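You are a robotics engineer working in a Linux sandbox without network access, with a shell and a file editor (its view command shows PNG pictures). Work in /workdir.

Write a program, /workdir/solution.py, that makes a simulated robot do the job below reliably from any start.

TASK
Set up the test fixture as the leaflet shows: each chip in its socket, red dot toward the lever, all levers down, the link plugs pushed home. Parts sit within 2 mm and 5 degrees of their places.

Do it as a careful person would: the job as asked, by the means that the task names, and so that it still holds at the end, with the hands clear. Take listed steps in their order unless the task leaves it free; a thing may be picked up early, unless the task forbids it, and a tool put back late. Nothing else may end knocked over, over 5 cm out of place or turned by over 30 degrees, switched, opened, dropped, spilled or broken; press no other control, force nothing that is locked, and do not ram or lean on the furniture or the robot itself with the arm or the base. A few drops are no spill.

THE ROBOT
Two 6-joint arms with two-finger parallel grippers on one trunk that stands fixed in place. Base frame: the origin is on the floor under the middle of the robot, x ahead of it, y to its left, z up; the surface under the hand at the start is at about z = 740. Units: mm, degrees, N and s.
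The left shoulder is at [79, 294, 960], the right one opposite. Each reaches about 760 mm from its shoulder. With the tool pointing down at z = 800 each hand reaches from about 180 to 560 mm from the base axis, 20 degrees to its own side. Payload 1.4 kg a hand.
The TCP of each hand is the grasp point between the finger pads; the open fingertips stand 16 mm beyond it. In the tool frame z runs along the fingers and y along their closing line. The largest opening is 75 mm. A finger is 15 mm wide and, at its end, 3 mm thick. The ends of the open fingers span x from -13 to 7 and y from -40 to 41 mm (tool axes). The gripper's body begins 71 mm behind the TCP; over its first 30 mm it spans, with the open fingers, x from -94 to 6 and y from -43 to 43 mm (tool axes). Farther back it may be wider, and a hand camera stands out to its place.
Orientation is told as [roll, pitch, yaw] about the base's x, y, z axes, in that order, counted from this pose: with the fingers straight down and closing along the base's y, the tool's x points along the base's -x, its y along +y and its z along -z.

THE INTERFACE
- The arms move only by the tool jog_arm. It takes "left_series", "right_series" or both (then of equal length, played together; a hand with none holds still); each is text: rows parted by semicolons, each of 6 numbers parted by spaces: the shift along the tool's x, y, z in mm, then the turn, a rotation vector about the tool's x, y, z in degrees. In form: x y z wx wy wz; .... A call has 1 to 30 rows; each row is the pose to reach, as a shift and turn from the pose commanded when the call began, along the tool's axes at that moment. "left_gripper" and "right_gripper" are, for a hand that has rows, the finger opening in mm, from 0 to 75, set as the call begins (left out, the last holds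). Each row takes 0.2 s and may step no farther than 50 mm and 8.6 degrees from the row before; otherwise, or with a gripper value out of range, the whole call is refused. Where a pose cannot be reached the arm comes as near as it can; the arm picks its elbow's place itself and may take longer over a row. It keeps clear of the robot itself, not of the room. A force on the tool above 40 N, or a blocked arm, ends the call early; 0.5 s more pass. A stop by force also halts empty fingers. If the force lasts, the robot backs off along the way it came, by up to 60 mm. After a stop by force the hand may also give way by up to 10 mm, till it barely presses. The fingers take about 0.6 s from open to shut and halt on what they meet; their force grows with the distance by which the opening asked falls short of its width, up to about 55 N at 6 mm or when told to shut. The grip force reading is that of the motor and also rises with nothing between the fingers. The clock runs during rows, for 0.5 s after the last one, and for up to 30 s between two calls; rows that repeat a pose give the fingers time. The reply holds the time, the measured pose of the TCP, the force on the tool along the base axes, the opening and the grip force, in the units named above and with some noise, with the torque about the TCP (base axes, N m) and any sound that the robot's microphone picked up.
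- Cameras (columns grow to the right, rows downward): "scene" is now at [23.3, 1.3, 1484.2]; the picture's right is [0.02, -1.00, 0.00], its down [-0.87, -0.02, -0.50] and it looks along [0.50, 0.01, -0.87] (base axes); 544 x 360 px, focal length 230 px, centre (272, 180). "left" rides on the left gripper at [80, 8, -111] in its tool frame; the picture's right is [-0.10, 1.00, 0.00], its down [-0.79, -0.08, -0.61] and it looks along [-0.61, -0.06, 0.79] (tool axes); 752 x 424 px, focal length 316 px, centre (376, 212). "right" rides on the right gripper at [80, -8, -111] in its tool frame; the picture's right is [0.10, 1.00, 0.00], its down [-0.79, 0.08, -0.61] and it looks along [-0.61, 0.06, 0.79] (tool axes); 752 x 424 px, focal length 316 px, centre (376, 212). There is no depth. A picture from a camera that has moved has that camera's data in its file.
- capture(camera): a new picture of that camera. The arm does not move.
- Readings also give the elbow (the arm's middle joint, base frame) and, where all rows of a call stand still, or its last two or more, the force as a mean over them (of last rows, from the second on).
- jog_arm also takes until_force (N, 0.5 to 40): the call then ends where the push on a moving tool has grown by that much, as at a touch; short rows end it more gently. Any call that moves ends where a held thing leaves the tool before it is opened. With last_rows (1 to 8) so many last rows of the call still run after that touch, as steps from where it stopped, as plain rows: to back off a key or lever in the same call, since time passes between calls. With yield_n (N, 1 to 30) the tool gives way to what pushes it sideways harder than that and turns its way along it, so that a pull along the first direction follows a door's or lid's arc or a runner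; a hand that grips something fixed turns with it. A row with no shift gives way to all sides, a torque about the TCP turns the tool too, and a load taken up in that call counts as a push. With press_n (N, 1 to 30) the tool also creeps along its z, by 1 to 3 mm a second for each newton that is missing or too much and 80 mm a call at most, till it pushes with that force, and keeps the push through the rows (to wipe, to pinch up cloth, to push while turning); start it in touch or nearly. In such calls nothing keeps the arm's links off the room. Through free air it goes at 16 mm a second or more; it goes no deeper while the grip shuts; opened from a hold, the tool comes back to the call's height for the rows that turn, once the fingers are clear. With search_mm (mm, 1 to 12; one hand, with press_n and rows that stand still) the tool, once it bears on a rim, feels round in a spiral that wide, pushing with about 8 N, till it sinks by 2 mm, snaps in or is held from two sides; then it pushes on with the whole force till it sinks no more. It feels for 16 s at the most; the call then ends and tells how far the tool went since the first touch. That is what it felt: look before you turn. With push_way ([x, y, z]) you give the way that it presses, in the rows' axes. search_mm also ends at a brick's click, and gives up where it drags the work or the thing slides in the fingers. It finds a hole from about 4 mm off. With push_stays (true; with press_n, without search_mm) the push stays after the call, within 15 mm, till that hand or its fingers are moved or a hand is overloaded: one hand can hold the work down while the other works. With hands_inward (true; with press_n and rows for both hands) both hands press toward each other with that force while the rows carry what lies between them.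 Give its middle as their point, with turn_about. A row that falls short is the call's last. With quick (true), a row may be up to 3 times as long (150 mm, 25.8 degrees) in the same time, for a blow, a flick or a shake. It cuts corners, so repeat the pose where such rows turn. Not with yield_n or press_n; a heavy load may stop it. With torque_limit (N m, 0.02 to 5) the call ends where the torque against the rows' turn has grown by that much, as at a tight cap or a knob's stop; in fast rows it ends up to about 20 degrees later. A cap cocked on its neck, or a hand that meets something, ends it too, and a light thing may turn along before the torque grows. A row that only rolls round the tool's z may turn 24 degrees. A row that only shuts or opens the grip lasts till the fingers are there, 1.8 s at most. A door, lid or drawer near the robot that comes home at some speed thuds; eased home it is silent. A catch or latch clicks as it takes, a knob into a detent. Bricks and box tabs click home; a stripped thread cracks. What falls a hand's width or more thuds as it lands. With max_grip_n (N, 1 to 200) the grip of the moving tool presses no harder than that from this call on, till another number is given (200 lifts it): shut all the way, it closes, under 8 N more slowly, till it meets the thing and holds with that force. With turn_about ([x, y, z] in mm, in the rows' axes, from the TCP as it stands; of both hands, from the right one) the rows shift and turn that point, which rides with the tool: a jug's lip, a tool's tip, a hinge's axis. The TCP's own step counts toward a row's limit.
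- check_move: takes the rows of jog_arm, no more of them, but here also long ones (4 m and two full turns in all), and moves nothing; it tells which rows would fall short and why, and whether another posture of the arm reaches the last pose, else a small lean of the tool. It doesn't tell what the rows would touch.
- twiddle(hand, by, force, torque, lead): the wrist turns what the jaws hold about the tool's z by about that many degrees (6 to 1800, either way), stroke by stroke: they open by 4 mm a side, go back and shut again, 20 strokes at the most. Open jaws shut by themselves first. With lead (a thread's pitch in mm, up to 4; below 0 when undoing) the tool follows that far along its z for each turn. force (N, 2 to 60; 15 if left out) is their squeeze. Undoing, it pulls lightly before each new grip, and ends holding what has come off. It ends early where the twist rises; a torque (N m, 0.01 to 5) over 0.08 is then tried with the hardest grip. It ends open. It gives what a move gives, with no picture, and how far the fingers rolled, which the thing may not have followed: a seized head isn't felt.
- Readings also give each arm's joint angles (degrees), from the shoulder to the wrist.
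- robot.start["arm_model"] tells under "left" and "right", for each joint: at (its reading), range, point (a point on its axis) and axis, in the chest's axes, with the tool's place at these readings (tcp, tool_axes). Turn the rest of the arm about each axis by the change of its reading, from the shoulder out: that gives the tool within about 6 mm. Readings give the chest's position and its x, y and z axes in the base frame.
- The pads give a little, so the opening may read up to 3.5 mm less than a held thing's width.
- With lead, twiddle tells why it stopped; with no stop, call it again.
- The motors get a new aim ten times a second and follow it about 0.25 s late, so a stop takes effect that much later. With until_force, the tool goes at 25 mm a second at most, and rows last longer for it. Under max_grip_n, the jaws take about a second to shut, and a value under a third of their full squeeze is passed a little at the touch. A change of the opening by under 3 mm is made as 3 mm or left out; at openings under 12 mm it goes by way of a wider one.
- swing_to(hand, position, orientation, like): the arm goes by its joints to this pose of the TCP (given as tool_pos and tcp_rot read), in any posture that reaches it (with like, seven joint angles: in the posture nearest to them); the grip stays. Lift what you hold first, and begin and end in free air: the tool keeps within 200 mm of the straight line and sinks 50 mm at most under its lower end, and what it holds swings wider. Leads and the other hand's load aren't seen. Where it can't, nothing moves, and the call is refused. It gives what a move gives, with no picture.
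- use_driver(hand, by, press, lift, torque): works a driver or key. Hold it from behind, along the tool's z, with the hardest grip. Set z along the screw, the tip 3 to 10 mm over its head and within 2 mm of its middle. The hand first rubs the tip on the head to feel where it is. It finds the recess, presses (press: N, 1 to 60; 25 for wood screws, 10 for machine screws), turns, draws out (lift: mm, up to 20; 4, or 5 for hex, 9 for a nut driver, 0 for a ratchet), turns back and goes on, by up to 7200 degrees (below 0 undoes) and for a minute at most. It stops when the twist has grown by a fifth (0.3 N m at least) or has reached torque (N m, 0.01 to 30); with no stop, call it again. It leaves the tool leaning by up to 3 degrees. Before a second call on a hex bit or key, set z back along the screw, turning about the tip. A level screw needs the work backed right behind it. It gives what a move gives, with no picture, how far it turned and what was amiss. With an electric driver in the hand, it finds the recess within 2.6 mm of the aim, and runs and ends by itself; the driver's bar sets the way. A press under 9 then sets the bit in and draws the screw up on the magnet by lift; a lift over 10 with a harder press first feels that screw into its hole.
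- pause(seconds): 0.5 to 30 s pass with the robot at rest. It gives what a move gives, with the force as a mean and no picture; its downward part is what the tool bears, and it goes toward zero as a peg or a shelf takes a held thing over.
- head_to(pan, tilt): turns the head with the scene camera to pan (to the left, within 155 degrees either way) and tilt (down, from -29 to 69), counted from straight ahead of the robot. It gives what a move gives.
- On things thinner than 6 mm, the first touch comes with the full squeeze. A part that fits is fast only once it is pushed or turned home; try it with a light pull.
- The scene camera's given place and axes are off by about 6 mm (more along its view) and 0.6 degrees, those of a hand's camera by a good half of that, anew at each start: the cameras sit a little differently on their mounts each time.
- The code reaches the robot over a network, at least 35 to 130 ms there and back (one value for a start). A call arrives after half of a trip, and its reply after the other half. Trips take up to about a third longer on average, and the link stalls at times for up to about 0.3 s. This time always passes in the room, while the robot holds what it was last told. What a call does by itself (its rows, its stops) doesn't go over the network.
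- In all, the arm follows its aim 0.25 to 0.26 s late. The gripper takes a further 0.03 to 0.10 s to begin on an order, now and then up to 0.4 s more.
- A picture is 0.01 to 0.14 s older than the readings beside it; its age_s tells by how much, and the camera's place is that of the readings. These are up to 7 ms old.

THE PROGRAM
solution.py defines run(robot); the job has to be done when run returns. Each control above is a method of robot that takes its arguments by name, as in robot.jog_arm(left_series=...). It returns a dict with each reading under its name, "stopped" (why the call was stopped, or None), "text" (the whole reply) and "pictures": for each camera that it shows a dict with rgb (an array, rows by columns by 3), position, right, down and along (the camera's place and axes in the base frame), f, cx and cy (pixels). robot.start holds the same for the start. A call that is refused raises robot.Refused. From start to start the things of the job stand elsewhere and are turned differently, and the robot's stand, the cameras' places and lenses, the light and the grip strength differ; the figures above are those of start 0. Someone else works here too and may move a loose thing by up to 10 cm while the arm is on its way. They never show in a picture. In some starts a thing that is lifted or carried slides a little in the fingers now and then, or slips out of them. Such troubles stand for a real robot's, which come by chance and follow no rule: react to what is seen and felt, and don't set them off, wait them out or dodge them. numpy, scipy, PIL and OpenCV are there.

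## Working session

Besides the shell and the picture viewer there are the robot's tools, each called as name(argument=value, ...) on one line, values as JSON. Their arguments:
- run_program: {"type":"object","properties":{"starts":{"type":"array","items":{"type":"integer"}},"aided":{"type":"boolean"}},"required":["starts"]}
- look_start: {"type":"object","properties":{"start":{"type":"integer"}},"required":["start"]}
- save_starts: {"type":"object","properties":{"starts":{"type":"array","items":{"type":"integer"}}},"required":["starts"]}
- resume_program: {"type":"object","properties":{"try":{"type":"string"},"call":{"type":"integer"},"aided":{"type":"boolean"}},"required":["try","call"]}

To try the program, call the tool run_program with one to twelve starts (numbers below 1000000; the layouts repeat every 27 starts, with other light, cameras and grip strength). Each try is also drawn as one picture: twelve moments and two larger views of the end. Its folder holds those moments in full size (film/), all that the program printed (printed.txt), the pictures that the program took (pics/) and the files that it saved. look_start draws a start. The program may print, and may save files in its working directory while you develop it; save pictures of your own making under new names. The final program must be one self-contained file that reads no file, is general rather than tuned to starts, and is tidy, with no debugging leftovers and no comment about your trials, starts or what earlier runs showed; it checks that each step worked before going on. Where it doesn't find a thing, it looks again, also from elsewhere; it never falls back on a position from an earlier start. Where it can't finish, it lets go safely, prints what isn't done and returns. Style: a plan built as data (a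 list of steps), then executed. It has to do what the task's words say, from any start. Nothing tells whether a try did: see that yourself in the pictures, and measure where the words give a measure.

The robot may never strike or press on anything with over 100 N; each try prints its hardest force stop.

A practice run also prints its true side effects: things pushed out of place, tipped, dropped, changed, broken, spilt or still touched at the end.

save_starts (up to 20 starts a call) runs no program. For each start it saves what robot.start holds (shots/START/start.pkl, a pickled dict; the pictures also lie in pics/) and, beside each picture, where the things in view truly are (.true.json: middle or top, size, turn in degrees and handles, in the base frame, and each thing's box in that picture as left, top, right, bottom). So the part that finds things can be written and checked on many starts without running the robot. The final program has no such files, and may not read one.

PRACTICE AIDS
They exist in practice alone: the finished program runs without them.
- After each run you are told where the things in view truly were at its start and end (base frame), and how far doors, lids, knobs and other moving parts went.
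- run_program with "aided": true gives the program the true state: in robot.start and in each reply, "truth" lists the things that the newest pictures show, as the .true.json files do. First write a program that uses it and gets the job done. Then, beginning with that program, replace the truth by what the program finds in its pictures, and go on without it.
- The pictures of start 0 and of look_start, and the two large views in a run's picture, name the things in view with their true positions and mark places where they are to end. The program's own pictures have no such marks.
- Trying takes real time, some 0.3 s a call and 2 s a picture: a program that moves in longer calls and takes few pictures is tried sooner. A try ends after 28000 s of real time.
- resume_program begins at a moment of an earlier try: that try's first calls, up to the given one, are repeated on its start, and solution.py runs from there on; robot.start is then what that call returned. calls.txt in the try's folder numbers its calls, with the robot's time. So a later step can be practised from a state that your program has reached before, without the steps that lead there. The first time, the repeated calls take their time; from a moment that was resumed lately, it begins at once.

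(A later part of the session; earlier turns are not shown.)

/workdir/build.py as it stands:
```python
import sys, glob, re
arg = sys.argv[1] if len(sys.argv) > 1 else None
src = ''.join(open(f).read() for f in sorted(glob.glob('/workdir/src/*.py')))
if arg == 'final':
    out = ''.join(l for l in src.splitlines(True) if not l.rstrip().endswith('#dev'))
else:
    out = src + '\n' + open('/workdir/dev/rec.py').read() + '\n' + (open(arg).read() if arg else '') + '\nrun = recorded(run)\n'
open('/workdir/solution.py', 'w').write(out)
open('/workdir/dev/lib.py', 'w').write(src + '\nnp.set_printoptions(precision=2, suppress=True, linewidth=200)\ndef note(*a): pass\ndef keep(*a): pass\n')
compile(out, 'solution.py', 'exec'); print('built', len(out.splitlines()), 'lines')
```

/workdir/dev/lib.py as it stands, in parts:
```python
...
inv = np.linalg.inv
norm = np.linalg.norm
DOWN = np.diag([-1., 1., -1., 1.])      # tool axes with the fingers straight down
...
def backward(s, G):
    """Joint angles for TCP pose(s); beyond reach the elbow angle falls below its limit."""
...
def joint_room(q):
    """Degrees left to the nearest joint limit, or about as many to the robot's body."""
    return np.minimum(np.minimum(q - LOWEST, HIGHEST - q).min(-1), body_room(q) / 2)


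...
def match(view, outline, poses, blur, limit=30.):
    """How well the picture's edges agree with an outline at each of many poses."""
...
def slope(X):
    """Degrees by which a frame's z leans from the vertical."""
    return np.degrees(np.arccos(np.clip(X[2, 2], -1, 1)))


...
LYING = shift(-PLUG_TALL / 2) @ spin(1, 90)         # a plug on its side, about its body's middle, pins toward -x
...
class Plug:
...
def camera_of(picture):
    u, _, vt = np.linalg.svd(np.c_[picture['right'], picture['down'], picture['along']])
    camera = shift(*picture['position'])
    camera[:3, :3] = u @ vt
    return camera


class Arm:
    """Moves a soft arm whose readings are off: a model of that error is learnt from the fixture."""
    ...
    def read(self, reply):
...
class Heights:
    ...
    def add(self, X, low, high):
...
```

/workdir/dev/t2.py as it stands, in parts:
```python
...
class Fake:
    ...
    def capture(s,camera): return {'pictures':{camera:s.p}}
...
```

View /workdir/v/c312.png

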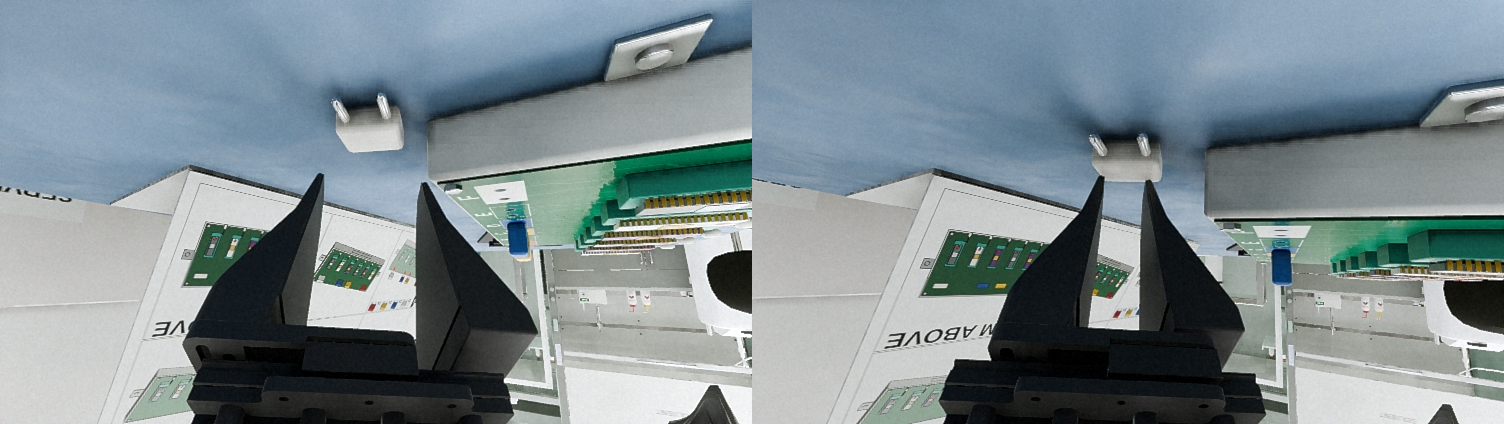

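```bash
cd /workdir && python3 - <<'E'
import glob,re,numpy as np
rows=[]
for f in sorted(glob.glob('/workdir/runs/0[23]*_start*/out.txt')):
    if f.split('/')[3][:3] not in ('026','028','029','031','032','034'): continue
    L=open(f).read().splitlines()
    for i,l in enumerate(L):
        if 'gripped' in l:
            p=[x for x in L[max(0,i-2):i] if 'settled' in x]
            if p:
                v=[float(x) for x in re.findall(r'-?\d+\.?\d*',p[-1].split('[')[2])]
                r=[x for x in L[max(0,i-30):i] if ' route ' in x]
                rows.append((np.linalg.norm(v[:3]),v[2],f.split('/')[3],p[-1],l,r[-1][:50] if r else ''))
rows.sort(key=lambda r:-r[0])
print(len(rows),np.percentile([r[0] for r in rows],[50,90,99]))
for r in rows[:25]: print('%.1f'%r[0],*r[2:])
E
python3 build.py >/dev/null; python3 - <<'E'
import sys,glob,re; sys.path.insert(0,'/workdir/dev')
import numpy as np, lib
from lib import *
al=np.array(Plug.openings)==38
n=0;tot=0
for f in sorted(glob.glob('/workdir/runs/0[23]*_start*/out.txt')):
    if f.split('/')[3][:3] not in ('026','028','029','032','034'): continue
    L=open(f).read().splitlines()
    for i,l in enumerate(L):
        m=re.match(r'\[\d+\] route (red|yellow|blue|white) (\S+) (left|right) (\d+)',l)
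        if m and any('STEP' in x and 'plug' in x for x in L[:i]):
            k=int(m[4]); tot+=1
            if al[k]:
                n+=1
                nxt=[x for x in L[i+1:i+60]]
                j=next((j for j,x in enumerate(nxt) if ' route ' in x),len(nxt))
                g=[x.split()[2] for x in nxt[:j] if 'gripped' in x]; t=[x for x in nxt[:j] if 'TROUBLE' in x]
                G=LYING@Plug.grasps[k]
                print(f.split('/')[3],m[1],m[2][:5],k,'slope %.0f'%slope(G@DOWN),g,t[:2])
print(n,tot)
E
python3 build.py final
```

```text
1046 [0.78009609 1.5117041  3.09626096]
5.6 029_start95 [533]   settled 3 [-1.57  0.07 -5.4   0.23 -0.2  -0.52] [535]   gripped 25.7 16 [521] route red 93.43 left 218 [458.19 248.06 747.
5.3 029_start109 [506]   settled 3 [-3.64  0.06 -3.86 -0.4   0.77 -0.07] [508]   gripped 15.2 9 [495] route grey 30.82 left 6 [476.22 225.57 747.0
5.3 026_start103 [655]   settled 3 [ 0.84 -0.9  -5.12 -0.18 -0.66 -0.44] [657]   gripped 29.2 24 [639] route blue 60.08 left 519 [668.24  -7.75 744
3.9 034_start168 [94]   settled 3 [ 2.47  0.25  2.98  0.29 -0.63  0.05] [96]   gripped 15.2 9 [86] route grey 1.98 left 5 [596.99 340.74 755.26]
3.7 029_start109 [685]   settled 3 [-3.06  1.2  -1.8   0.63  0.55 -0.03] [687]   gripped 25.5 80 [672] route red 49.28 left 372 [613.36  44.19 744.
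3.6 026_start96 [855]   settled 3 [-3.35  0.86 -0.89  0.12  0.66 -0.26] [857]   gripped 29.4 16 [845] route white 9.72 right 252 [ 634.39 -280.86 
3.6 026_start96 [141]   settled 3 [ 2.94 -0.91  1.79 -0.18 -0.44  0.11] [143]   gripped 15.0 9 [131] route purple 1.97 left 5 [528.55 155.57 758.
3.6 028_start84 [731]   settled 3 [ 0.94  0.4  -3.4   0.14 -0.28  0.22] [733]   gripped 29.5 16 [723] route red 8.81 right 99 [ 505.12 -296.79  74
3.5 028_start85 [177]   settled 3 [ 0.87  2.2   2.62  0.32 -0.09 -0.25] [179]   gripped 15.1 9 [165] route purple 1.4 right 4 [338.81  99.34 748.
3.5 026_start82 [675]   settled 3 [-3.34  0.74 -0.86  0.52  0.65 -0.21] [677]   gripped 25.2 80 [660] route red 51.65 left 372 [617.2   46.17 744.
3.1 031_start97 [123]   settled 3 [-1.85  0.35 -2.46  0.07  0.44  0.01] [125]   gripped 15.1 9 [111] route purple 48.99 left 13 [573.52 238.37 74
3.1 034_start163 [563]   settled 3 [-2.58  1.12 -1.29  0.35  0.66 -0.07] [565]   gripped 25.4 80 [550] route red 66.84 left 372 [634.6   34.52 744.
2.9 034_start164 [321]   settled 3 [ 1.47 -1.33  2.17 -0.06 -0.35  0.34] [323]   gripped 15.1 9 [310] route grey 8.41 left 4 [567.86  96.16 758.24
2.8 029_start100 [415]   settled 3 [ 1.14  0.95  2.39  0.32 -0.12 -0.06] [417]   gripped 15.3 9 [406] route grey 5.08 right 6 [535.6   68.25 757.9
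2.8 034_start171 [259]   settled 3 [ 0.25  0.21  2.75 -0.1  -0.03 -0.04] [261]   gripped 15.1 9 [249] route white 8.76 left 5 [650.81 250.09 754.9
2.7 034_start164 [60]   settled 3 [ 2.17 -0.11  1.68 -0.34 -0.34  0.17] [62]   gripped 15.1 9 [49] route white 2.07 left 5 [555.02 141.53 757.79
2.7 032_start154 [176]   settled 3 [ 1.84  1.93  0.28  0.5  -0.08 -0.36] [178]   gripped 15.0 9 [164] route purple 1.31 right 4 [359.51  19.28 748
2.6 032_start159 [457]   settled 3 [-0.71  0.43 -2.42  0.03  0.2   0.08] [459]   gripped 25.2 24 [443] route white 14.08 left 378 [646.63  45.8  74
2.5 031_start100 [62]   settled 3 [ 1.27 -1.1   1.82 -0.11 -0.34  0.09] [64]   gripped 15.5 9 [53] route white 7.71 left 10 [459.25 119.87 763.6
2.4 026_start99 [152]   settled 3 [ 1.37 -0.25  2.    0.06 -0.14  0.19] [154]   gripped 15.2 9 [142] route grey 1.99 left 5 [615.82 390.72 757.05
2.4 028_start84 [238]   settled 3 [ 2.3  -0.02  0.75  0.25 -0.7  -0.03] [240]   gripped 15.6 9 [228] route white 7.57 left 10 [453.68 202.19 758.
2.4 028_start85 [230]   settled 3 [-1.4   1.52  1.19  0.16  0.18  0.27] [232]   gripped 15.1 9 [218] route white 1.35 right 4 [338.81 100.64 747.
2.4 026_start107 [292]   settled 3 [ 0.58  0.05  2.3  -0.11 -0.23 -0.15] [294]   gripped 15.0 9 [284] route white 34.65 left 6 [642.25 299.57 754.
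2.4 034_start163 [780]   settled 3 [ 1.03  1.76 -1.19  0.57  0.17  0.14] [782]   gripped 29.0 16 [772] route white 1.87 right 0 [ 358.83 -180.1   7
2.3 028_start89 [722]   settled 3 [ 1.84 -1.32 -0.56 -0.46 -0.05  0.01] [724]   gripped 29.1 16 [714] route yellow 1.73 left 0 [338.44 241.62 746.
026_start102 red 11.72 366 slope 36 ['25.5'] []
026_start103 white 26.34 459 slope 41 ['25.2'] []
026_start103 yellow 12.17 300 slope 30 ['25.2'] []
026_start105 white 32.96 378 slope 36 ['25.2'] []
026_start82 red 51.65 372 slope 36 ['25.2'] ['[687] TROUBLE the red plug is not where it was']
026_start87 blue 15.59 453 slope 41 ['25.4'] []
026_start96 blue 82.48 530 slope 47 ['25.8'] []
026_start99 red 12.06 300 slope 30 ['26.3'] []
026_start99 white 11.92 219 slope 22 ['28.1'] []
028_start81 blue 11.57 210 slope 22 ['26.1'] []
028_start81 blue 11.17 210 slope 22 ['28.7'] []
028_start84 yellow 11.91 366 slope 36 ['25.3'] []
028_start94 blue 12.59 303 slope 30 ['25.6'] []
029_start101 blue 25.26 366 slope 36 ['25.2'] []
029_start108 blue 11.33 210 slope 22 ['25.5'] ['[635] TROUBLE dropped on purpose', '[638] TROUBLE the blue plug is not in the hand']
029_start109 red 49.28 372 slope 36 ['25.5'] ['[692] TROUBLE dropped on purpose', '[695] TROUBLE the red plug is not in the hand']
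029_start95 red 101.5 218 slope 25 [] ['[460] TROUBLE the red plug is not where it was']
029_start95 red 86.3 218 slope 25 [] ['[470] TROUBLE the red plug is not where it was']
029_start95 red 93.14 380 slope 38 [] ['[481] TROUBLE the red plug is not where it was']
029_start95 red 86.44 458 slope 42 [] ['[492] TROUBLE the red plug is not where it was']
029_start95 red 89.91 536 slope 47 [] ['[503] TROUBLE the red plug is not where it was']
029_start95 red 60.83 216 slope 22 [] ['[513] TROUBLE the red plug is not where it was']
029_start95 red 93.43 218 slope 25 ['25.7'] []
029_start97 yellow 74.69 449 slope 42 ['26.8'] []
029_start97 white 11.74 210 slope 22 ['25.4'] ['[782] TROUBLE dropped on purpose', '[785] TROUBLE the white plug is not in the hand']
029_start98 red 12.56 372 slope 36 ['25.4'] ['[721] TROUBLE the red plug is not where it was']
032_start151 white 11.54 210 slope 22 ['30.9'] []
032_start155 blue 25.82 366 slope 36 ['25.3'] []
032_start156 red 11.89 366 slope 36 ['25.2'] []
032_start157 white 26.38 459 slope 41 ['25.5'] []
032_start158 white 12.12 372 slope 36 ['25.4'] []
032_start159 white 14.08 378 slope 36 ['25.2'] []
034_start163 red 66.84 372 slope 36 ['25.4'] []
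034_start165 yellow 11.88 366 slope 36 ['25.5'] []
034_start168 blue 15.93 453 slope 41 ['25.2'] []
034_start172 blue 12.88 453 slope 41 ['28.5'] []
36 502
built 1954 lines
```

```bash
cd /workdir && python3 build.py >/dev/null; python3 - <<'E'
import sys,json; sys.path.insert(0,'/workdir/dev')
import numpy as np, lib, pickle
from lib import *
np.set_printoptions(precision=2,suppress=True,linewidth=200)
S=pickle.load(open('shots/0/start.pkl','rb'))
class R: start=S
arm=Arm(R,'right')
for n in (722,727,731,736,747,923,927,930,935,939):
    j=json.load(open(f'runs/036_start312/pics/{n}_right.json'))
    G=camera_of(j)@inv(arm.mount); q=backward(1.,G)
    print(n,G[:3,3],'x',G[:3,0],'y',G[:3,1],'z',G[:3,2],q,'room',joint_room(q))
E
python3 build.py final; for f in "026_start82 687" "029_start98 721"; do set -- $f; grep -B14 -A14 "^\[$2\] TROUBLE" runs/$1/out.txt | cut -c1-170; echo; done; cat src/75_levers.py src/70_chips.py
```

```text
722 [ 723.8  -435.11  781.62] x [-0.55  0.4  -0.73] y [0.37 0.91 0.22] z [ 0.75 -0.15 -0.65] [-12.78  75.53  41.31  13.36  88.82  15.35] room 22.31017186886671
727 [ 722.21 -429.93  781.23] x [-0.56  0.39 -0.73] y [0.35 0.91 0.22] z [ 0.75 -0.14 -0.65] [-12.45  74.56  43.32  12.4   88.49  15.12] room 24.31804994392955
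731 [327.14 162.37 790.75] x [ 0.09 -0.69 -0.72] y [-0.93 -0.31  0.18] z [-0.35  0.66 -0.67] [ 50.03  56.96  70.66  29.83  46.37 -44.88] room 38.368593661688486
736 [326.15 164.06 795.82] x [ 0.11 -0.68 -0.72] y [-0.93 -0.33  0.18] z [-0.36  0.65 -0.67] [ 50.17  57.15  68.97  32.08  45.93 -46.21] room 37.92879210235686
747 [ 462.83 -374.91  848.65] x [-0.98  0.16  0.11] y [ 0.16  0.99 -0.01] z [-0.11  0.01 -0.99] [-10.25  52.47  59.92  73.64  90.49  -0.82] room 9.361565916441506
923 [ 624.53 -284.4   786.13] x [-0.87  0.27 -0.41] y [0.29 0.96 0.01] z [ 0.39 -0.11 -0.91] [ 2.37 65.88 47.89 43.26 97.33 17.94] room 28.891221724148124
927 [ 620.1  -285.07  775.49] x [-0.88  0.27 -0.39] y [ 0.3   0.96 -0.01] z [ 0.37 -0.12 -0.92] [ 2.53 66.79 48.32 43.14 98.05 18.06] room 29.317180729369355
930 [ 366.03 -215.82  784.86] x [-0.89 -0.21 -0.39] y [-0.23  0.97 -0.01] z [ 0.38  0.08 -0.92] [ 15.76  16.98 135.43   4.52  91.27   2.1 ] room 27.041094451900406
935 [ 366.28 -217.28  788.23] x [-0.89 -0.22 -0.4 ] y [-0.24  0.97  0.  ] z [ 0.38  0.1  -0.92] [ 15.18  16.19 135.49   5.02  90.4    1.  ] room 27.680518281398733
939 [ 368.19 -235.21  848.41] x [-0.97 -0.2   0.11] y [-0.2   0.98 -0.  ] z [-0.11 -0.02 -0.99] [11.89 30.9  97.27 58.19 90.08  0.17] room 24.80720836988492
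built 1954 lines
[671] sight left 0.97 197 [ 0.07 -0.3   0.73 -0.02 -0.11  0.15] 0.25
[671]   again 0.78 43 [ 0.38 -1.57 -0.13 -0.03  0.03 -0.48] [617.03  45.22 746.37] True
[675]   settled 3 [-3.34  0.74 -0.86  0.52  0.65 -0.21]
[677]   gripped 25.2 80
[679] sight left 0.88 237 [ 0.83  1.34 -1.94 -0.08 -0.09 -0.24] 0.22
[679]   hold 0.4 10 [ 0.93 -1.19  0.15 -1.16  0.81 -0.29] 25.2 pad [-5.5   2.96 10.32] 83.57
[679] stage 8.38 [363.36 192.56 746.5 ] -105.0
[682] sight left 0.87 199 [ 1.63 -0.61  1.04 -0.11  0.29  0.15] 0.2
[682]   hold 0.37 17 [ 2.05 -1.    0.19 -4.3   2.08  5.87] 25.2 pad [-6.44  3.25 10.23] 89.21
[682]   taken 0
[687] sight left 0.9 220 [-0.96  1.34  0.63 -0.14 -0.03 -0.14] 0.32
[687]   again 0.32 24 [-0.19  7.15  0.33  0.05 -0.04  3.01] [366.96 178.33 746.83] True
[687]   again 0.37 28 [-0.29  7.03  0.34  0.04 -0.04  3.36] [366.87 178.46 746.84] True
[687]   again 0.53 39 [ 0.23  4.89  2.62 -2.75 -4.02  2.26] [364.66 178.51 749.12] True
[687] TROUBLE the red plug is not where it was
[690] sight left 0.93 122 [ 0.36 -0.99 -0.53 -0.07 -0.27  0.02] 0.41
[690] plug red 0.96 65 [370.81 178.84 745.58] -91.76
[690] plug white 0.85 53 [380.23 -94.47 745.25] 68.23
[692] sight left 1.0 93 [ 0.11  0.31 -0.75  0.14 -0.18 -0.23] 0.48
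[692] plug red 0.96 68 [370.88 178.4  744.51] -91.27
[694] sight left 0.99 270 [ 0.23 -0.45 -0.11  0.09 -0.06  0.09] 0.51
[694] plug red 0.84 64 [371.07 179.12 744.82] -89.83
[694] route red 8.31 left 90 [371.07 179.12 744.82] -89.83
[697] sight left 0.99 309 [-0.19 -0.04 -0.37  0.17 -0.13 -0.36] 0.56
[697]   again 0.86 61 [ 0.48 -1.   -0.24  0.    0.02 -0.36] [370.06 178.64 746.26] True
[699] sight left 0.99 268 [-0.06  0.01  0.18  0.01 -0.01  0.01] 0.6
[699]   again 0.9 64 [ 0.08 -0.16 -0.3   0.    0.02 -0.21] [369.9  178.56 746.2 ] True
[701]   settled 1 [ 0.37 -0.11  0.86 -0.06  0.01  0.24]
[703]   gripped 29.6 16

[705] sight right 0.83 125 [ 0.42 -2.52 -0.55  0.13 -0.03  0.21] 0.44
[705]   again 0.84 56 [ 0.03  0.   -0.27 -0.06 -0.    0.09] [632.4  -74.24 746.23] True
[709]   settled 3 [-0.79 -0.72  0.48 -0.3   0.3  -0.27]
[711]   gripped 25.4 56
[713] sight right 0.9 174 [ 0.48  0.28  0.14  0.01  0.01 -0.02] 0.43
[713]   hold 0.74 20 [ 0.58 -0.09  0.25 -1.28  1.53 -4.45] 25.4 pad [-5.63  1.13 11.77] 81.14
[713] stage 7.8 [386.5  131.26 746.5 ] -120.0
[716] sight right 0.83 150 [-1.2   0.62  3.22 -0.12 -1.57  0.54] 0.34
[716]   hold 0.72 28 [ 0.04  0.04  0.42 -0.52  0.02 -0.32] 25.4 pad [-5.8   0.76 11.88] 81.39
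[716]   taken 0
[721] sight right 0.84 158 [ 5.49  4.51 -3.91  0.01  0.36 -0.23] 0.41
[721]   again 0.14 10 [-0.12  3.79  0.12  0.01  0.01 -0.37] [383.34 118.21 746.62] True
[721]   again 0.52 39 [ -4.37 -10.79  -0.48  -0.02  -0.08   6.23] [372.84 129.17 746.02] True
[721]   again 0.14 10 [-0.11  2.    1.47  0.38 -0.57  0.19] [381.79 119.1  747.97] True
[721] TROUBLE the red plug is not where it was
[726] sight right 0.0 0 [-0.  0. -0. -0.  0. -0.] 0.46
[726] LANDED plug red [386.5  131.26 746.5 ]
[726] plug red 0.88 63 [373.16 124.95 745.87] -109.01
[726] plug white 0.64 23 [255.79 -19.44 746.61] 90.03
[731] sight left 1.0 22 [ 0.64  0.64 -0.37  0.03 -0.04 -0.07] 0.53
[731] plug red 0.83 59 [373.91 122.12 744.39] -109.62
[733] sight left 0.98 171 [ 0.39  0.42 -0.87  0.02  0.07 -0.  ] 0.53
[733] plug red 0.79 60 [374.05 123.99 745.07] -109.25
[733] route red 1.81 left 0 [374.05 123.99 745.07] -109.25
[736] sight left 1.0 52 [ 0.66  0.49 -0.34 -0.16  0.15 -0.22] 0.63
[736]   again 0.9 61 [-0.12 -0.26 -0.17  0.   -0.   -0.46] [373.84 124.19 746.33] False
[738] sight left 1.0 38 [ 0.01 -0.15 -0.14 -0.08  0.12 -0.13] 0.63
[738]   again 0.87 59 [ 0.15 -0.18 -0.36  0.   -0.   -0.1 ] [373.62 124.11 746.14] False
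[739]   settled 0 [ 0.93 -0.63 -0.19 -0.14 -0.03  0.06]

# ---------------------------------------------------------------- levers
# Lever frame: the pivot, z along the lever.

KNOB_OUT, KNOB_RADIUS, KNOB_STRETCH = 22.3, 3.6, 2.4


def lever_at(bench, station, angle):
    return bench.fixture @ shift(-56, STATIONS[station] + 13.5, 7.4) @ spin(1, -angle)


def knob_shape(eye):
    ray = unit(np.array([0, 0, KNOB_OUT]) - eye)
    across, a = unit(np.cross(ray, [0, 0, 1.])), (np.arange(16)[:, None] + .5) * np.pi / 8
    outward = np.cos(a) * across + np.sin(a) * np.cross(ray, across)
    points = KNOB_RADIUS * outward + (KNOB_OUT + KNOB_STRETCH * np.sign(outward[:, 2:])) * [0, 0, 1]
    return np.c_[points, np.cross(outward, ray), np.tile(unit(np.array([1, .3, .6])), (16, 1))]


def lever_angle(bench, view, station):
    """How far a lever has been turned down, or None where the view doesn't show it."""
    angles = np.arange(-2, 96, 1.)
    poses = lever_at(bench, station, angles)
    outlines = np.array([np.c_[carry(X, rows[:, :3]), rows[:, 3:6] @ X[:3, :3].T, rows[:, 6:]]
                         for X in poses for rows in [knob_shape((inv(X) @ view.camera)[:3, 3])]]).reshape(-1, 9)
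    target, inward, weight, _ = trace(view, np.eye(4), outlines, 2)
    miss = ((view.pixels(outlines[:, :3]) - target) * inward).sum(1)
    scores = (weight * np.exp(-miss ** 2) * view.sees(outlines[:, :3])).reshape(len(angles), -1).mean(1)
    note('  lever', station, angles[scores.argmax()], scores.max(), np.sort(scores[abs(angles - angles[scores.argmax()]) > 8])[-1])  #dev
    return angles[scores.argmax()] if scores.max() > .4 else None


KNOB_GRIP = np.array([0, 0, 12.])       # where the knob sits between the pads
KNOB_SQUEEZE = 20       # a harder grip would brake the knob as it turns between them


def at_knob(bench, station, angle, pitch):
    """The grasp of a knob. A hand that leans over the socket comes upright as the lever goes down."""
    knob = carry(lever_at(bench, station, angle), [(0, 0, KNOB_OUT)])[0]
    return level(*knob, heading(bench.fixture)) @ spin(1, min(pitch, 50 - angle / 2)) @ DOWN @ shift(*-KNOB_GRIP)


def knob_pull(bench, station, angle):
    """This direction trails the knob's way, so that the pull eases as the lever turns and the springy arm cannot slam it down."""
    return -lever_at(bench, station, angle - 15)[:3, 0]


def lever_cost(bench, station, angle, force, arm, pitch):
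    """How ill an arm and a pitch suit a lever: by the reach, the nearness of the body and the load on the wrist."""
    angles = np.linspace(angle, 90, 4)
    poses = np.array([at_knob(bench, station, a, pitch) for a in angles])
    postures = arm.joints_for(poses)
    give = np.array([arm.give(q, force * knob_pull(bench, station, a), KNOB_GRIP) for q, a in zip(postures, angles)])
    return (strain(arm, poses).max() + abs(pitch + 15) / 15 + arm.parked
            + max(0, -body_room(postures + give).min()) / 4 + max(0, abs(give[0]).max() - 24) / 2)


def turn_lever(bench, arm, station, angle, pitch, force):
    """Bear on the gripped knob, harder whenever it sticks and firmly at its stop; gives the last angle and force."""
    at_stop = 0
    with suppress(Trouble):
        while at_stop < 3 and force < 34 and arm.opening > 3:
            pull = min(force + 4 * at_stop, 34) * knob_pull(bench, station, angle)
            arm.lean(at_knob(bench, station, angle, pitch), pull, KNOB_GRIP, 2)
            view = bench.look(arm, True)
            knob = carry(inv(lever_at(bench, station, 0)) @ arm.pose, [KNOB_GRIP])[0]
            now = np.degrees(np.arctan2(-knob[0], knob[2]))
            note('  turn', force, now, knob, arm.force, view.placed)  #dev
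            force += 2 * (now < angle + 4)
            at_stop += now > 87
            angle = float(np.clip(now, angle, 90))
    return angle, force


def close_lever(bench, station):
    """Take a lever by its knob and turn it, till a look shows it down."""
    angle, force = 0., 5.
    for enough in (89, 89, 88, 87, 87, 86, 86, 86):
        if angle < 85:
            arm, pitch = min(((arm, pitch) for arm in bench.arms for pitch in range(20, -46, -5)),
                             key=lambda option: lever_cost(bench, station, angle, max(force, 18), *option))
        with suppress(Trouble):
            bench.travel(arm, raised(at_knob(bench, station, angle, pitch), 24 + 20 * angle / 90), 18)
            seen = lever_angle(bench, bench.look(arm), station)
            if seen is not None and seen >= enough:
                bench.levers_down.add(station)
                return
            angle = angle if seen is None else np.clip(seen, 0, 90)
            G = at_knob(bench, station, angle, pitch)
            arm.glide(G, 6)
            bench.look(arm)
            arm.settle(G, within=.8, tries=3)
            arm.grip(0, KNOB_SQUEEZE if angle < 78 else 200, 6)
            note('  knob', arm.side, pitch, arm.opening)  #dev
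            angle, force = turn_lever(bench, arm, station, angle, pitch, max(5, force - 2))
        let_off(bench, arm, 15)
    raise Trouble(f'lever {station + 1} does not stay down')
# ---------------------------------------------------------------- chips

SEAT_Z = 15.5       # the top of a seated chip over the board


def seat_of(bench, station):
    return bench.fixture @ shift(SOCKET_X, STATIONS[station], SEAT_Z)


def chip_is_seated(bench, arm, chip, station):
    """Judge from two views whether a chip lies flat in its socket; brings its pose up to date."""
    seat, views = seat_of(bench, station), [bench.look(arm)]
    aside = bench.above(arm, shift(0, -90 * arm.s, 0) @ arm.pose, 40)
    bench.travel(arm, aside)
    views.append(bench.look(arm))
    fit = max((Fit(views, chip.shape, X, (5, 5, 5, 5, 5, 5)) for X in (seat, chip.pose)), key=lambda fit: fit.share * fit.count)
    miss = parts(inv(seat) @ fit.pose)
    note('  seated', fit.share, fit.count, miss, [view.placed for view in views])  #dev
    if fit.share < .6 or fit.count < 50:
        bench.lose(chip)
        raise Trouble(f'the {chip.colour} chip is not on socket {station + 1}')
    chip.pose = fit.pose
    return (abs(miss) < [1.9, 1.9, 1.1, 6, 1.9, 3.5]).all()


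def seat_chip(bench, arm, station):
    """Lower a chip nose first and a little short into its socket, slide it ahead and let go."""
    chip, seat = arm.load, seat_of(bench, station)
    over = seat @ shift(-1, 0, 7) @ spin(1, 2.5)
    bench.travel(arm, raised(over, 17) @ inv(arm.hold))
    check_hold(bench, arm, bench.look(arm))
    for _ in range(3):
        arm.glide(over @ inv(arm.hold), 5)
        for _ in range(4):
            check_hold(bench, arm, bench.look(arm))
            miss = parts(inv(over) @ chip.pose)
            note('  over', miss)  #dev
            if (abs(miss) < [1, .55, 2, 3, 2.5, .7]).all():
                break
            arm.settle(over, arm.hold, .45, 4, (.6, 1, .3, .2, .25, .7))
        arm.nudge((0, 0, -(inv(seat) @ chip.pose)[2, 3] - 1.5), 5)
        check_hold(bench, arm, bench.look(arm, True))
        miss = parts(inv(seat) @ chip.pose)
        note('  down', miss, arm.force)  #dev
        if abs(miss[1]) + .44 * abs(miss[5]) < 1.6:
            break
        arm.glide(raised(arm.pose, 9), 4)
    arm.lean(arm.pose, seat[:3, :3] @ [2, 0, -1.5], TIP)
    check_hold(bench, arm, bench.look(arm, True))  #dev
    note('  ahead', parts(inv(seat) @ chip.pose), arm.force)  #dev
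    arm.lean(arm.pose, np.array([0, 0, -.5]), TIP, 2)
    let_go(bench, arm, 25)
    if chip_is_seated(bench, arm, chip, station):
        chip.home = station
    return chip.home is not None


def put_chip(bench, station, colour):
    bring(bench, Chip, colour, seat_of(bench, station), lambda arm: seat_chip(bench, arm, station))
```

```bash
cd /workdir && cat > solution.py <<'E'
from PIL import Image
def run(robot):
    print(robot.start['text'])
    for c in ('scene', 'right'):
        Image.fromarray(robot.capture(camera=c)['pictures'][c]['rgb']).save(f'probe_{c}.png')
E
```

```text
(no output)
```

resume_program(try="036_start312", call=685)

```text
start 312: the program ran to its end; ended at 1042 s after 2 calls; force stops 0; side effects: none; picture: runs/038_start312/film.png
truly, at the start (base frame, mm): white chip middle [601.0, 167.0, 755.0], turned -106.0 degrees; purple chip middle [537.0, 235.0, 755.0], turned 74.0 degrees; grey chip middle [588.0, 121.0, 755.0], turned -106.0 degrees; purple chip middle [511.0, 143.0, 755.0], turned -106.0 degrees; white chip middle [524.0, 189.0, 755.0], turned 74.0 degrees; grey chip middle [614.0, 213.0, 755.0], turned -106.0 degrees; red link plug middle [397.0, -337.0, 746.0], turned -63.0 degrees; yellow link plug middle [678.0, -332.0, 746.0], turned -113.0 degrees; blue link plug middle [734.0, -424.0, 746.0], turned -10.0 degrees; white link plug middle [616.0, -299.0, 746.0], turned 163.0 degrees; plug holder middle [490.0, -400.0, 751.0], turned -90.0 degrees; socket six lever middle [454.0, -231.0, 801.0], turned to 0.0 degrees (shut 90.0, open 0.0); socket five lever middle [454.0, -181.0, 801.0], turned to 0.0 degrees (shut 90.0, open 0.0); socket four lever middle [454.0, -131.0, 801.0],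 turned to 0.0 degrees (shut 90.0, open 0.0); chip rest middle [563.0, 178.0, 748.0], turned -106.0 degrees
truly, at the end (base frame, mm): white chip middle [485.0, -194.0, 785.0], turned -90.0 degrees; purple chip middle [484.0, -145.0, 785.0], turned -90.0 degrees; grey chip middle [484.0, -95.0, 785.0], turned -90.0 degrees; purple chip middle [484.0, -44.0, 785.0], turned -90.0 degrees; white chip middle [484.0, 5.0, 785.0], turned -90.0 degrees; grey chip middle [485.0, -245.0, 785.0], turned -90.0 degrees; red link plug middle [397.0, -337.0, 746.0], turned -63.0 degrees; yellow link plug middle [678.0, -332.0, 746.0], turned -113.0 degrees; blue link plug middle [320.0, 160.0, 746.0], turned 105.0 degrees; white link plug middle [616.0, -299.0, 746.0], turned 163.0 degrees; socket one lever middle [434.0, 19.0, 781.0], turned to 90.0 degrees (shut 90.0, open 0.0); socket two lever middle [434.0, -31.0, 781.0], turned to 90.0 degrees (shut 90.0, open 0.0); socket three lever middle [434.0, -81.0, 781.0], turned to 90.0 degrees (shut 90.0, open 0.0); chip rest middle [562.0, 178.0, 748.0], turned -106.0 degrees
truly, parts that move: socket six lever turns from 90 (shut) to 0 (open) degrees: 0 at the start, 0 to 90 on the way, 90 at the end; socket five lever turns from 90 (shut) to 0 (open) degrees: 0 at the start, 0 to 90 on the way, 90 at the end; socket four lever turns from 90 (shut) to 0 (open) degrees: 0 at the start, 0 to 90 on the way, 90 at the end; socket three lever turns from 90 (shut) to 0 (open) degrees: 0 at the start, 0 to 90 on the way, 90 at the end; socket two lever turns from 90 (shut) to 0 (open) degrees: 0 at the start, 0 to 90 on the way, 90 at the end; socket one lever turns from 90 (shut) to 0 (open) degrees: 0 at the start, 0 to 90 on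 the way, 90 at the end
time: 1041.8
left_tool_pos: [300.8, 412.7, 1018.4]
left_tcp_rot: [-0.1, -15.2, 25.2]
left_ft_force: [0.0, -0.3, -1.0]
left_ft_torque: [-0.01, 0.0, -0.02]
left_grip_width: 27.1
left_gripper_force: 0.0
left_joint angles: [-25.1, -5.1, 0.0, 100.1, 69.9, 89.9, 0.0]
left_elbow: [56.9, 298.0, 1223.1]
right_tool_pos: [278.7, 150.8, 854.0]
right_tcp_rot: [-24.1, 12.0, 115.7]
right_ft_force: [0.3, -1.7, 0.3]
right_ft_torque: [0.0, -0.01, -0.03]
right_grip_width: 74.8
right_gripper_force: 0.2
right_joint angles: [75.6, 58.3, 0.0, 52.8, 61.4, 115.7, -44.4]
right_elbow: [121.2, -63.0, 1099.0]
right joints allow a turn about the tool's z of: [170.0, 0.0]
chest position: [0.0, 0.0, 960.0]
chest axes: [[1.0, 0.0, 0.0], [0.0, 1.0, 0.0], [0.0, 0.0, 1.0]]
head pan, tilt: [-0.1, 55.9]
stops so far: 1
stopped in row 21 (right hand): the arm was blocked (arm near the robot's body); the commanded pose is now the measured one
```

```bash
cd /workdir && python3 build.py final; d=$(ls -d runs/*_start312 | tail -1); ls $d; python3 - <<E
import cv2,numpy as np
a=cv2.imread('$d/probe_scene.png'); b=cv2.imread('$d/probe_right.png')
a=cv2.resize(a,(641,424)); cv2.imwrite('v/d312.png',np.hstack([a,b]))
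E
```

```text
built 1954 lines
calls.txt
film
film.png
pics
printed.txt
probe_right.png
probe_scene.png
solution.py
```

View /workdir/v/d312.png

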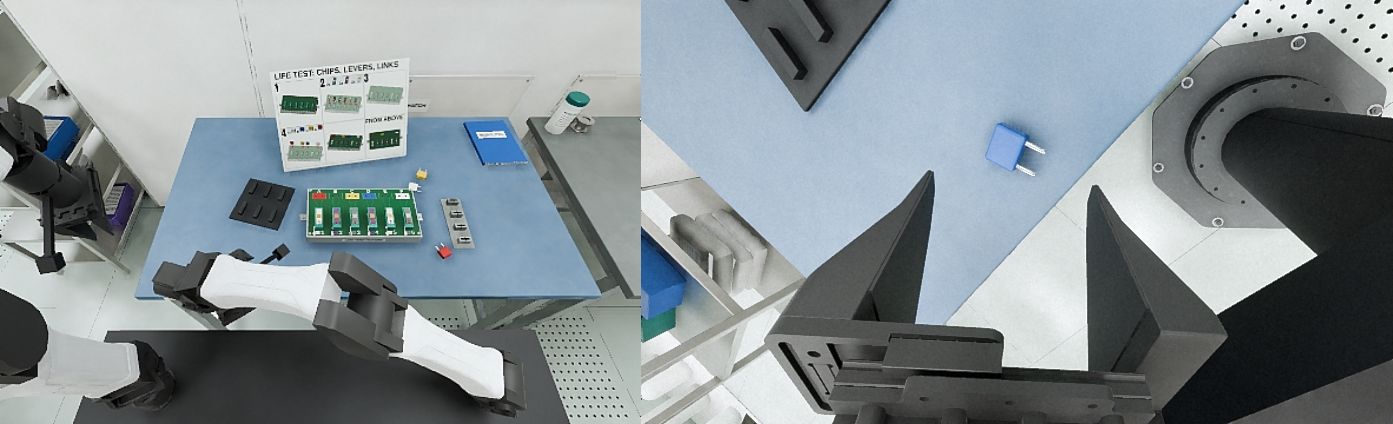

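```bash
cd /workdir && python3 build.py >/dev/null; cat > /tmp/j1.py <<'E'
import sys,glob,pickle; sys.path.insert(0,'/workdir/dev')
import numpy as np
np.set_printoptions(precision=0,suppress=True,linewidth=200)
Q=[]
for d in sorted(glob.glob('/workdir/runs/0[23]*_start*/log.pk2')):
    f=open(d,'rb')
    while True:
        try: l=pickle.load(f)
        except Exception: break
        if l[1]=='call' and 'left_joint angles' in l[4]:
            r=l[4]
            for s in ('left','right'):
                q=np.delete(r[s+'_joint angles'],2)
                if q[0]>55 and any(k.startswith(s) for k in l[3]): Q.append((q[0],d.split('/')[3],l[0],s,q,np.array(r[s+'_tool_pos']),np.array(r[s+'_elbow']),r['stopped']))
            if r['stopped']: print('STOP',d.split('/')[3],l[0],r['stopped'][:90],[ (np.delete(r[s+'_joint angles'],2),np.array(r[s+'_tool_pos'])) for s in ('left','right') if any(k.startswith(s) for k in l[3])])
Q.sort(key=lambda x:-x[0])
print(len(Q))
seen=set()
for q in Q:
    if (q[1],q[3]) in seen: continue
    seen.add((q[1],q[3])); print(*q[1:])
    if len(seen)>14: break
E
python3 /tmp/j1.py | cut -c1-260; python3 build.py final
```

```text
STOP 026_start102 688 stopped in row 3 (left hand): the force on the tool passed its limit at 40 N (the readings [(array([ 22.,  61.,  56.,  44., 100.,  22.]), array([560., 110., 789.]))]
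STOP 026_start105 269 stopped in row 4 (left hand): the arm was blocked (hand on something outside); the command [(array([  6.,  29., 107.,  29.,  94.,   7.]), array([442., 266., 814.]))]
STOP 026_start105 295 stopped in row 4 (left hand): the arm was blocked (hand on something outside); the command [(array([  6.,  27., 110.,  26.,  94.,   7.]), array([440., 265., 814.]))]
STOP 026_start105 323 stopped in row 4 (left hand): the arm was blocked (hand on something outside); the command [(array([  6.,  28., 110.,  26.,  94.,   7.]), array([435., 266., 809.]))]
STOP 026_start105 435 stopped in row 4 (left hand): the arm was blocked (hand on something outside); the command [(array([20., 33., 99., 31., 98., 20.]), array([451., 161., 818.]))]
STOP 026_start105 466 stopped in row 4 (left hand): the arm was blocked (hand on something outside); the command [(array([ 20.,  33., 100.,  31.,  98.,  20.]), array([450., 161., 816.]))]
STOP 026_start105 494 stopped in row 4 (left hand): the arm was blocked (hand on something outside); the command [(array([ 21.,  33., 100.,  31.,  98.,  21.]), array([448., 161., 817.]))]
STOP 026_start105 525 stopped in row 4 (left hand): the arm was blocked (hand on something outside); the command [(array([ 21.,  32., 101.,  31.,  97.,  21.]), array([444., 162., 816.]))]
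STOP 026_start105 553 stopped in row 4 (left hand): the arm was blocked (hand on something outside); the command [(array([ 21.,  32., 102.,  30.,  98.,  21.]), array([438., 162., 813.]))]
STOP 026_start105 584 stopped in row 4 (left hand): the arm was blocked (hand on something outside); the command [(array([ 21.,  32., 104.,  29.,  98.,  21.]), array([432., 161., 806.]))]
STOP 026_start105 889 stopped in row 14 (left hand): the held thing left the tool; the commanded pose is now the [(array([  4.,  13., 119.,  44.,  69.,  64.]), array([352., 182., 882.]))]
STOP 026_start106 294 stopped in row 1 (left hand): the arm was blocked (arm near the robot's body); the command [(array([-18.,  11., 138.,  55.,  85.,  25.]), array([180., 305., 840.]))]
STOP 026_start107 609 stopped in row 1 (right hand): the arm was blocked (hand on something outside); the comman [(array([24., 37., 94., 36., 95., 20.]), array([ 442., -128.,  814.]))]
STOP 026_start107 640 stopped in row 4 (right hand): the arm was blocked (hand on something outside); the comman [(array([25., 36., 96., 34., 95., 20.]), array([ 437., -128.,  811.]))]
STOP 026_start66 340 stopped in row 4 (left hand): the arm was blocked (hand on something outside); the command [(array([28., 36., 95., 34., 97., 22.]), array([439., 108., 817.]))]
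STOP 026_start82 350 stopped in row 4 (left hand): the arm was blocked (hand on something outside); the command [(array([25., 42., 84., 45., 96., 19.]), array([443., 126., 811.]))]
STOP 026_start82 381 stopped in row 4 (left hand): the arm was blocked (hand on something outside); the command [(array([25., 41., 87., 43., 97., 20.]), array([441., 126., 809.]))]
STOP 026_start82 414 stopped in row 4 (left hand): the arm was blocked (hand on something outside); the command [(array([25., 41., 88., 42., 97., 20.]), array([438., 126., 808.]))]
STOP 026_start82 445 stopped in row 4 (left hand): the arm was blocked (hand on something outside); the command [(array([25., 41., 88., 42., 97., 19.]), array([437., 126., 808.]))]
STOP 026_start87 307 stopped in row 4 (left hand): the arm was blocked (hand on something outside); the command [(array([18., 37., 93., 38., 94., 18.]), array([450., 170., 812.]))]
STOP 026_start87 337 stopped in row 4 (left hand): the arm was blocked (hand on something outside); the command [(array([18., 37., 94., 39., 94., 18.]), array([443., 171., 810.]))]
STOP 026_start87 366 stopped in row 4 (left hand): the arm was blocked (hand on something outside); the command [(array([18., 36., 96., 36., 94., 18.]), array([443., 171., 809.]))]
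STOP 026_start87 395 stopped in row 4 (left hand): the arm was blocked (hand on something outside); the command [(array([18., 36., 96., 36., 94., 19.]), array([442., 171., 809.]))]
STOP 026_start87 426 stopped in row 3 (left hand): the arm was blocked (hand on something outside); the command [(array([19., 36., 97., 36., 94., 19.]), array([439., 170., 807.]))]
STOP 026_start87 457 stopped in row 4 (left hand): the arm was blocked (hand on something outside); the command [(array([19., 36., 99., 36., 94., 19.]), array([430., 171., 800.]))]
STOP 026_start99 378 stopped in row 4 (left hand): the arm was blocked (hand on something outside); the command [(array([ 19.,  35., 100.,  34.,  94.,  19.]), array([429., 168., 801.]))]
STOP 026_start99 740 stopped in row 1 (right hand): the held thing left the tool; the commanded pose is now the [(array([27., 72., 46., 23., 88., -0.]), array([623.,  -9., 769.]))]
STOP 028_start81 594 stopped in row 28 (right hand): the held thing left the tool; the commanded pose is now th [(array([ -2.,  29., 105.,  16.,  92.,  45.]), array([ 522., -289.,  840.]))]
STOP 030_start95 379 stopped in row 1 (left hand): the force on the tool passed its limit at 42 N (the readings [(array([ 30.,  40.,  94.,  16., 102.,  25.]), array([494.,  66., 805.]))]
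STOP 030_start95 469 stopped in row 1 (left hand): the force on the tool passed its limit at 43 N (the readings [(array([ 30.,  40.,  94.,  14., 104.,  25.]), array([504.,  70., 805.]))]
STOP 030_start95 543 stopped in row 5 (left hand): the held thing left the tool; the commanded pose is now the  [(array([ 35.,  26., 115.,  -4., 111.,  28.]), array([466.,  62., 846.]))]
STOP 030_start95 751 stopped in row 1 (left hand): the force on the tool passed its limit at 40 N (the readings [(array([ 30.,  40.,  95.,  13., 104.,  25.]), array([504.,  70., 805.]))]
STOP 032_start156 655 stopped in row 1 (right hand): the held thing left the tool; the commanded pose is now the [(array([ 11.,  65.,  57.,  39., 122.,  65.]), array([ 616., -243.,  762.]))]
556
026_start103 191 right [ 74.  51.  69.  52. 121. -54.] [302. 117. 856.] [ 123.  -84. 1126.] None
034_start187 50 right [ 73.  58.  57.  56. 119. -58.] [316. 143. 852.] [ 132.  -68. 1101.] None
034_start167 248 right [ 73.  67.  38.  68. 121. -56.] [326. 156. 854.] [ 139.  -49. 1062.] None
028_start133 51 right [ 72.  60.  53.  59. 120. -58.] [321. 147. 854.] [ 135.  -64. 1093.] None
034_start214 51 right [ 72.  60.  50.  61. 120. -56.] [322. 145. 859.] [ 136.  -63. 1091.] None
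029_start101 134 right [ 72.  52.  67.  54. 120. -57.] [319. 112. 859.] [ 132.  -84. 1124.] None
030_start101 261 right [ 71.  52.  67.  54. 120. -58.] [320. 112. 859.] [ 132.  -85. 1124.] None
026_start106 18 right [ 71.  60.  50.  73. 127. -85.] [348. 115. 884.] [ 142.  -65. 1092.] None
031_start95 301 left [ 70.  51.  71.  51. 117. -56.] [ 318. -104.  843.] [ 135.   88. 1127.] None
030_start95 574 left [ 70.  50.  72.  50. 117. -56.] [ 319. -103.  842.] [ 135.   90. 1128.] None
029_start95 184 left [ 70.  50.  72.  49. 117. -56.] [ 320. -102.  845.] [ 135.   92. 1131.] None
029_start98 359 right [ 70.  54.  65.  54. 119. -56.] [328. 108. 845.] [ 139.  -80. 1115.] None
032_start160 18 right [ 70.  64.  44.  74. 127. -85.] [357. 121. 876.] [ 148.  -58. 1075.] None
029_start97 255 left [ 69.  49.  76.  49. 118. -55.] [325. -82. 836.] [ 139.   94. 1132.] None
028_start92 293 right [ 69.  61.  54.  60. 120. -57.] [346. 120. 840.] [ 150.  -66. 1088.] None
built 1954 lines
```

```bash
cd /workdir && cat build.py dev/rec.py exp/h1.py; head -c 700 shots/187/pics/000_scene.true.json
```

```text
import sys, glob, re
arg = sys.argv[1] if len(sys.argv) > 1 else None
src = ''.join(open(f).read() for f in sorted(glob.glob('/workdir/src/*.py')))
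if arg == 'final':
    out = ''.join(l for l in src.splitlines(True) if not l.rstrip().endswith('#dev'))
else:
    out = src + '\n' + open('/workdir/dev/rec.py').read() + '\n' + (open(arg).read() if arg else '') + '\nrun = recorded(run)\n'
open('/workdir/solution.py', 'w').write(out)
open('/workdir/dev/lib.py', 'w').write(src + '\nnp.set_printoptions(precision=2, suppress=True, linewidth=200)\ndef note(*a): pass\ndef keep(*a): pass\n')
compile(out, 'solution.py', 'exec'); print('built', len(out.splitlines()), 'lines')
import pickle, time, traceback
np.set_printoptions(precision=2, suppress=True, linewidth=200)
OUT = open('out.txt', 'w')
LOG = open('log.pk2', 'wb')
def note(*a):
    print('[%d]' % Recorder.calls, *[round(float(x), 2) if isinstance(x, (float, np.floating)) else x for x in a], file=OUT, flush=True)
def keep(*a):
    if a[0] == 'view': a = a[:2] + ({**a[2], 'rgb': cv2.imencode('.png', a[2]['rgb'], [16, 1])[1]},) + a[3:]
    pickle.dump((Recorder.calls,) + a, LOG)
class Recorder:
    calls = 0
    def __init__(s, robot):
        s.robot = robot; s.start = robot.start; s.Refused = robot.Refused; s.truth = None
    def __getattr__(s, name):
        def call(**kw):
            if Recorder.calls > 1500: raise RuntimeError('too many calls')
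            t0 = time.time(); d = getattr(s.robot, name)(**kw); Recorder.calls += 1; d['wall'] = time.time() - t0
            if d.get('truth'): s.truth = d['truth']
            keep('call', name, kw, {k: v for k, v in d.items() if k != 'pictures'})
            return d
        return call
def recorded(main):
    def run(robot):
        try:
            main(Recorder(robot))
        except Exception:
            print(traceback.format_exc()[-300:]); note(traceback.format_exc())
        finally:
            LOG.close()
    return run
import cProfile, pstats, io
_recorded = recorded
def recorded(main):
    inner = _recorded(main)
    def run(robot):
        prof = cProfile.Profile(time.process_time); prof.runcall(inner, robot)
        text = io.StringIO(); pstats.Stats(prof, stream=text).sort_stats('cumtime').print_stats('solution', 32)
        open('profile.txt', 'w').write(text.getvalue())
    return run

def true_lever(b, k):
    for t in b.robot.truth or []:
        if t['name'] == 'socket %s lever' % 'one two three four five six'.split()[k]:
            return [v for key, v in t.items() if key in ('angle', 'turned_to', 'value', 'at', 'now')] or t
def run(robot):
    b = Bench(robot); b.get_bearings(); keep('fixture', b.fixture)
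    steps = [s for s in make_plan(b) if 'plug' in s[0]]
    for name, _, (k, c), _ in steps[:2]:
        note('STEP', name)
        for attempt in range(4):
            try:
                arm = next((arm for arm in b.arms if arm.load), None) or pick_up(b, Plug, c, jack_of(b, k))
                set_down(b, arm, jack_of(b, k)); print(c, 'staged', attempt); break
            except Missing as t:
                print(c, t); break
            except Trouble as t:
                note('TROUBLE', t); print(c, t); recover(b)
    for arm in b.arms: b.park(arm)
{"time_s": 0.0, "things": [{"name": "grey chip", "centre": [237.0, 534.0, 755.0], "size": [16.0, 51.0, 8.0], "yaw": -16.0, "tilt": 0, "foot_top_z": [751.0, 759.0], "box": [245, 201, 252, 212]}, {"name": "purple chip", "centre": [214.0, 458.0, 755.0], "size": [16.0, 51.0, 8.0], "yaw": -16.0, "tilt": 0, "foot_top_z": [751.0, 759.0], "box": [250, 216, 258, 228]}, {"name": "red link plug", "centre": [324.0, 173.0, 746.0], "size": [30.0, 13.0, 42.0], "yaw": 73.0, "tilt": 90, "foot_top_z": [740.0, 753.0], "box": [320, 259, 334, 271]}, {"name": "yellow link plug", "centre": [663.0, 154.0, 747.0], "size": [30.0, 13.0, 42.0], "yaw": -139.0, "tilt": 91, "foot_top_z": [740.0, 754.0], "box": [382, 214, 
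```

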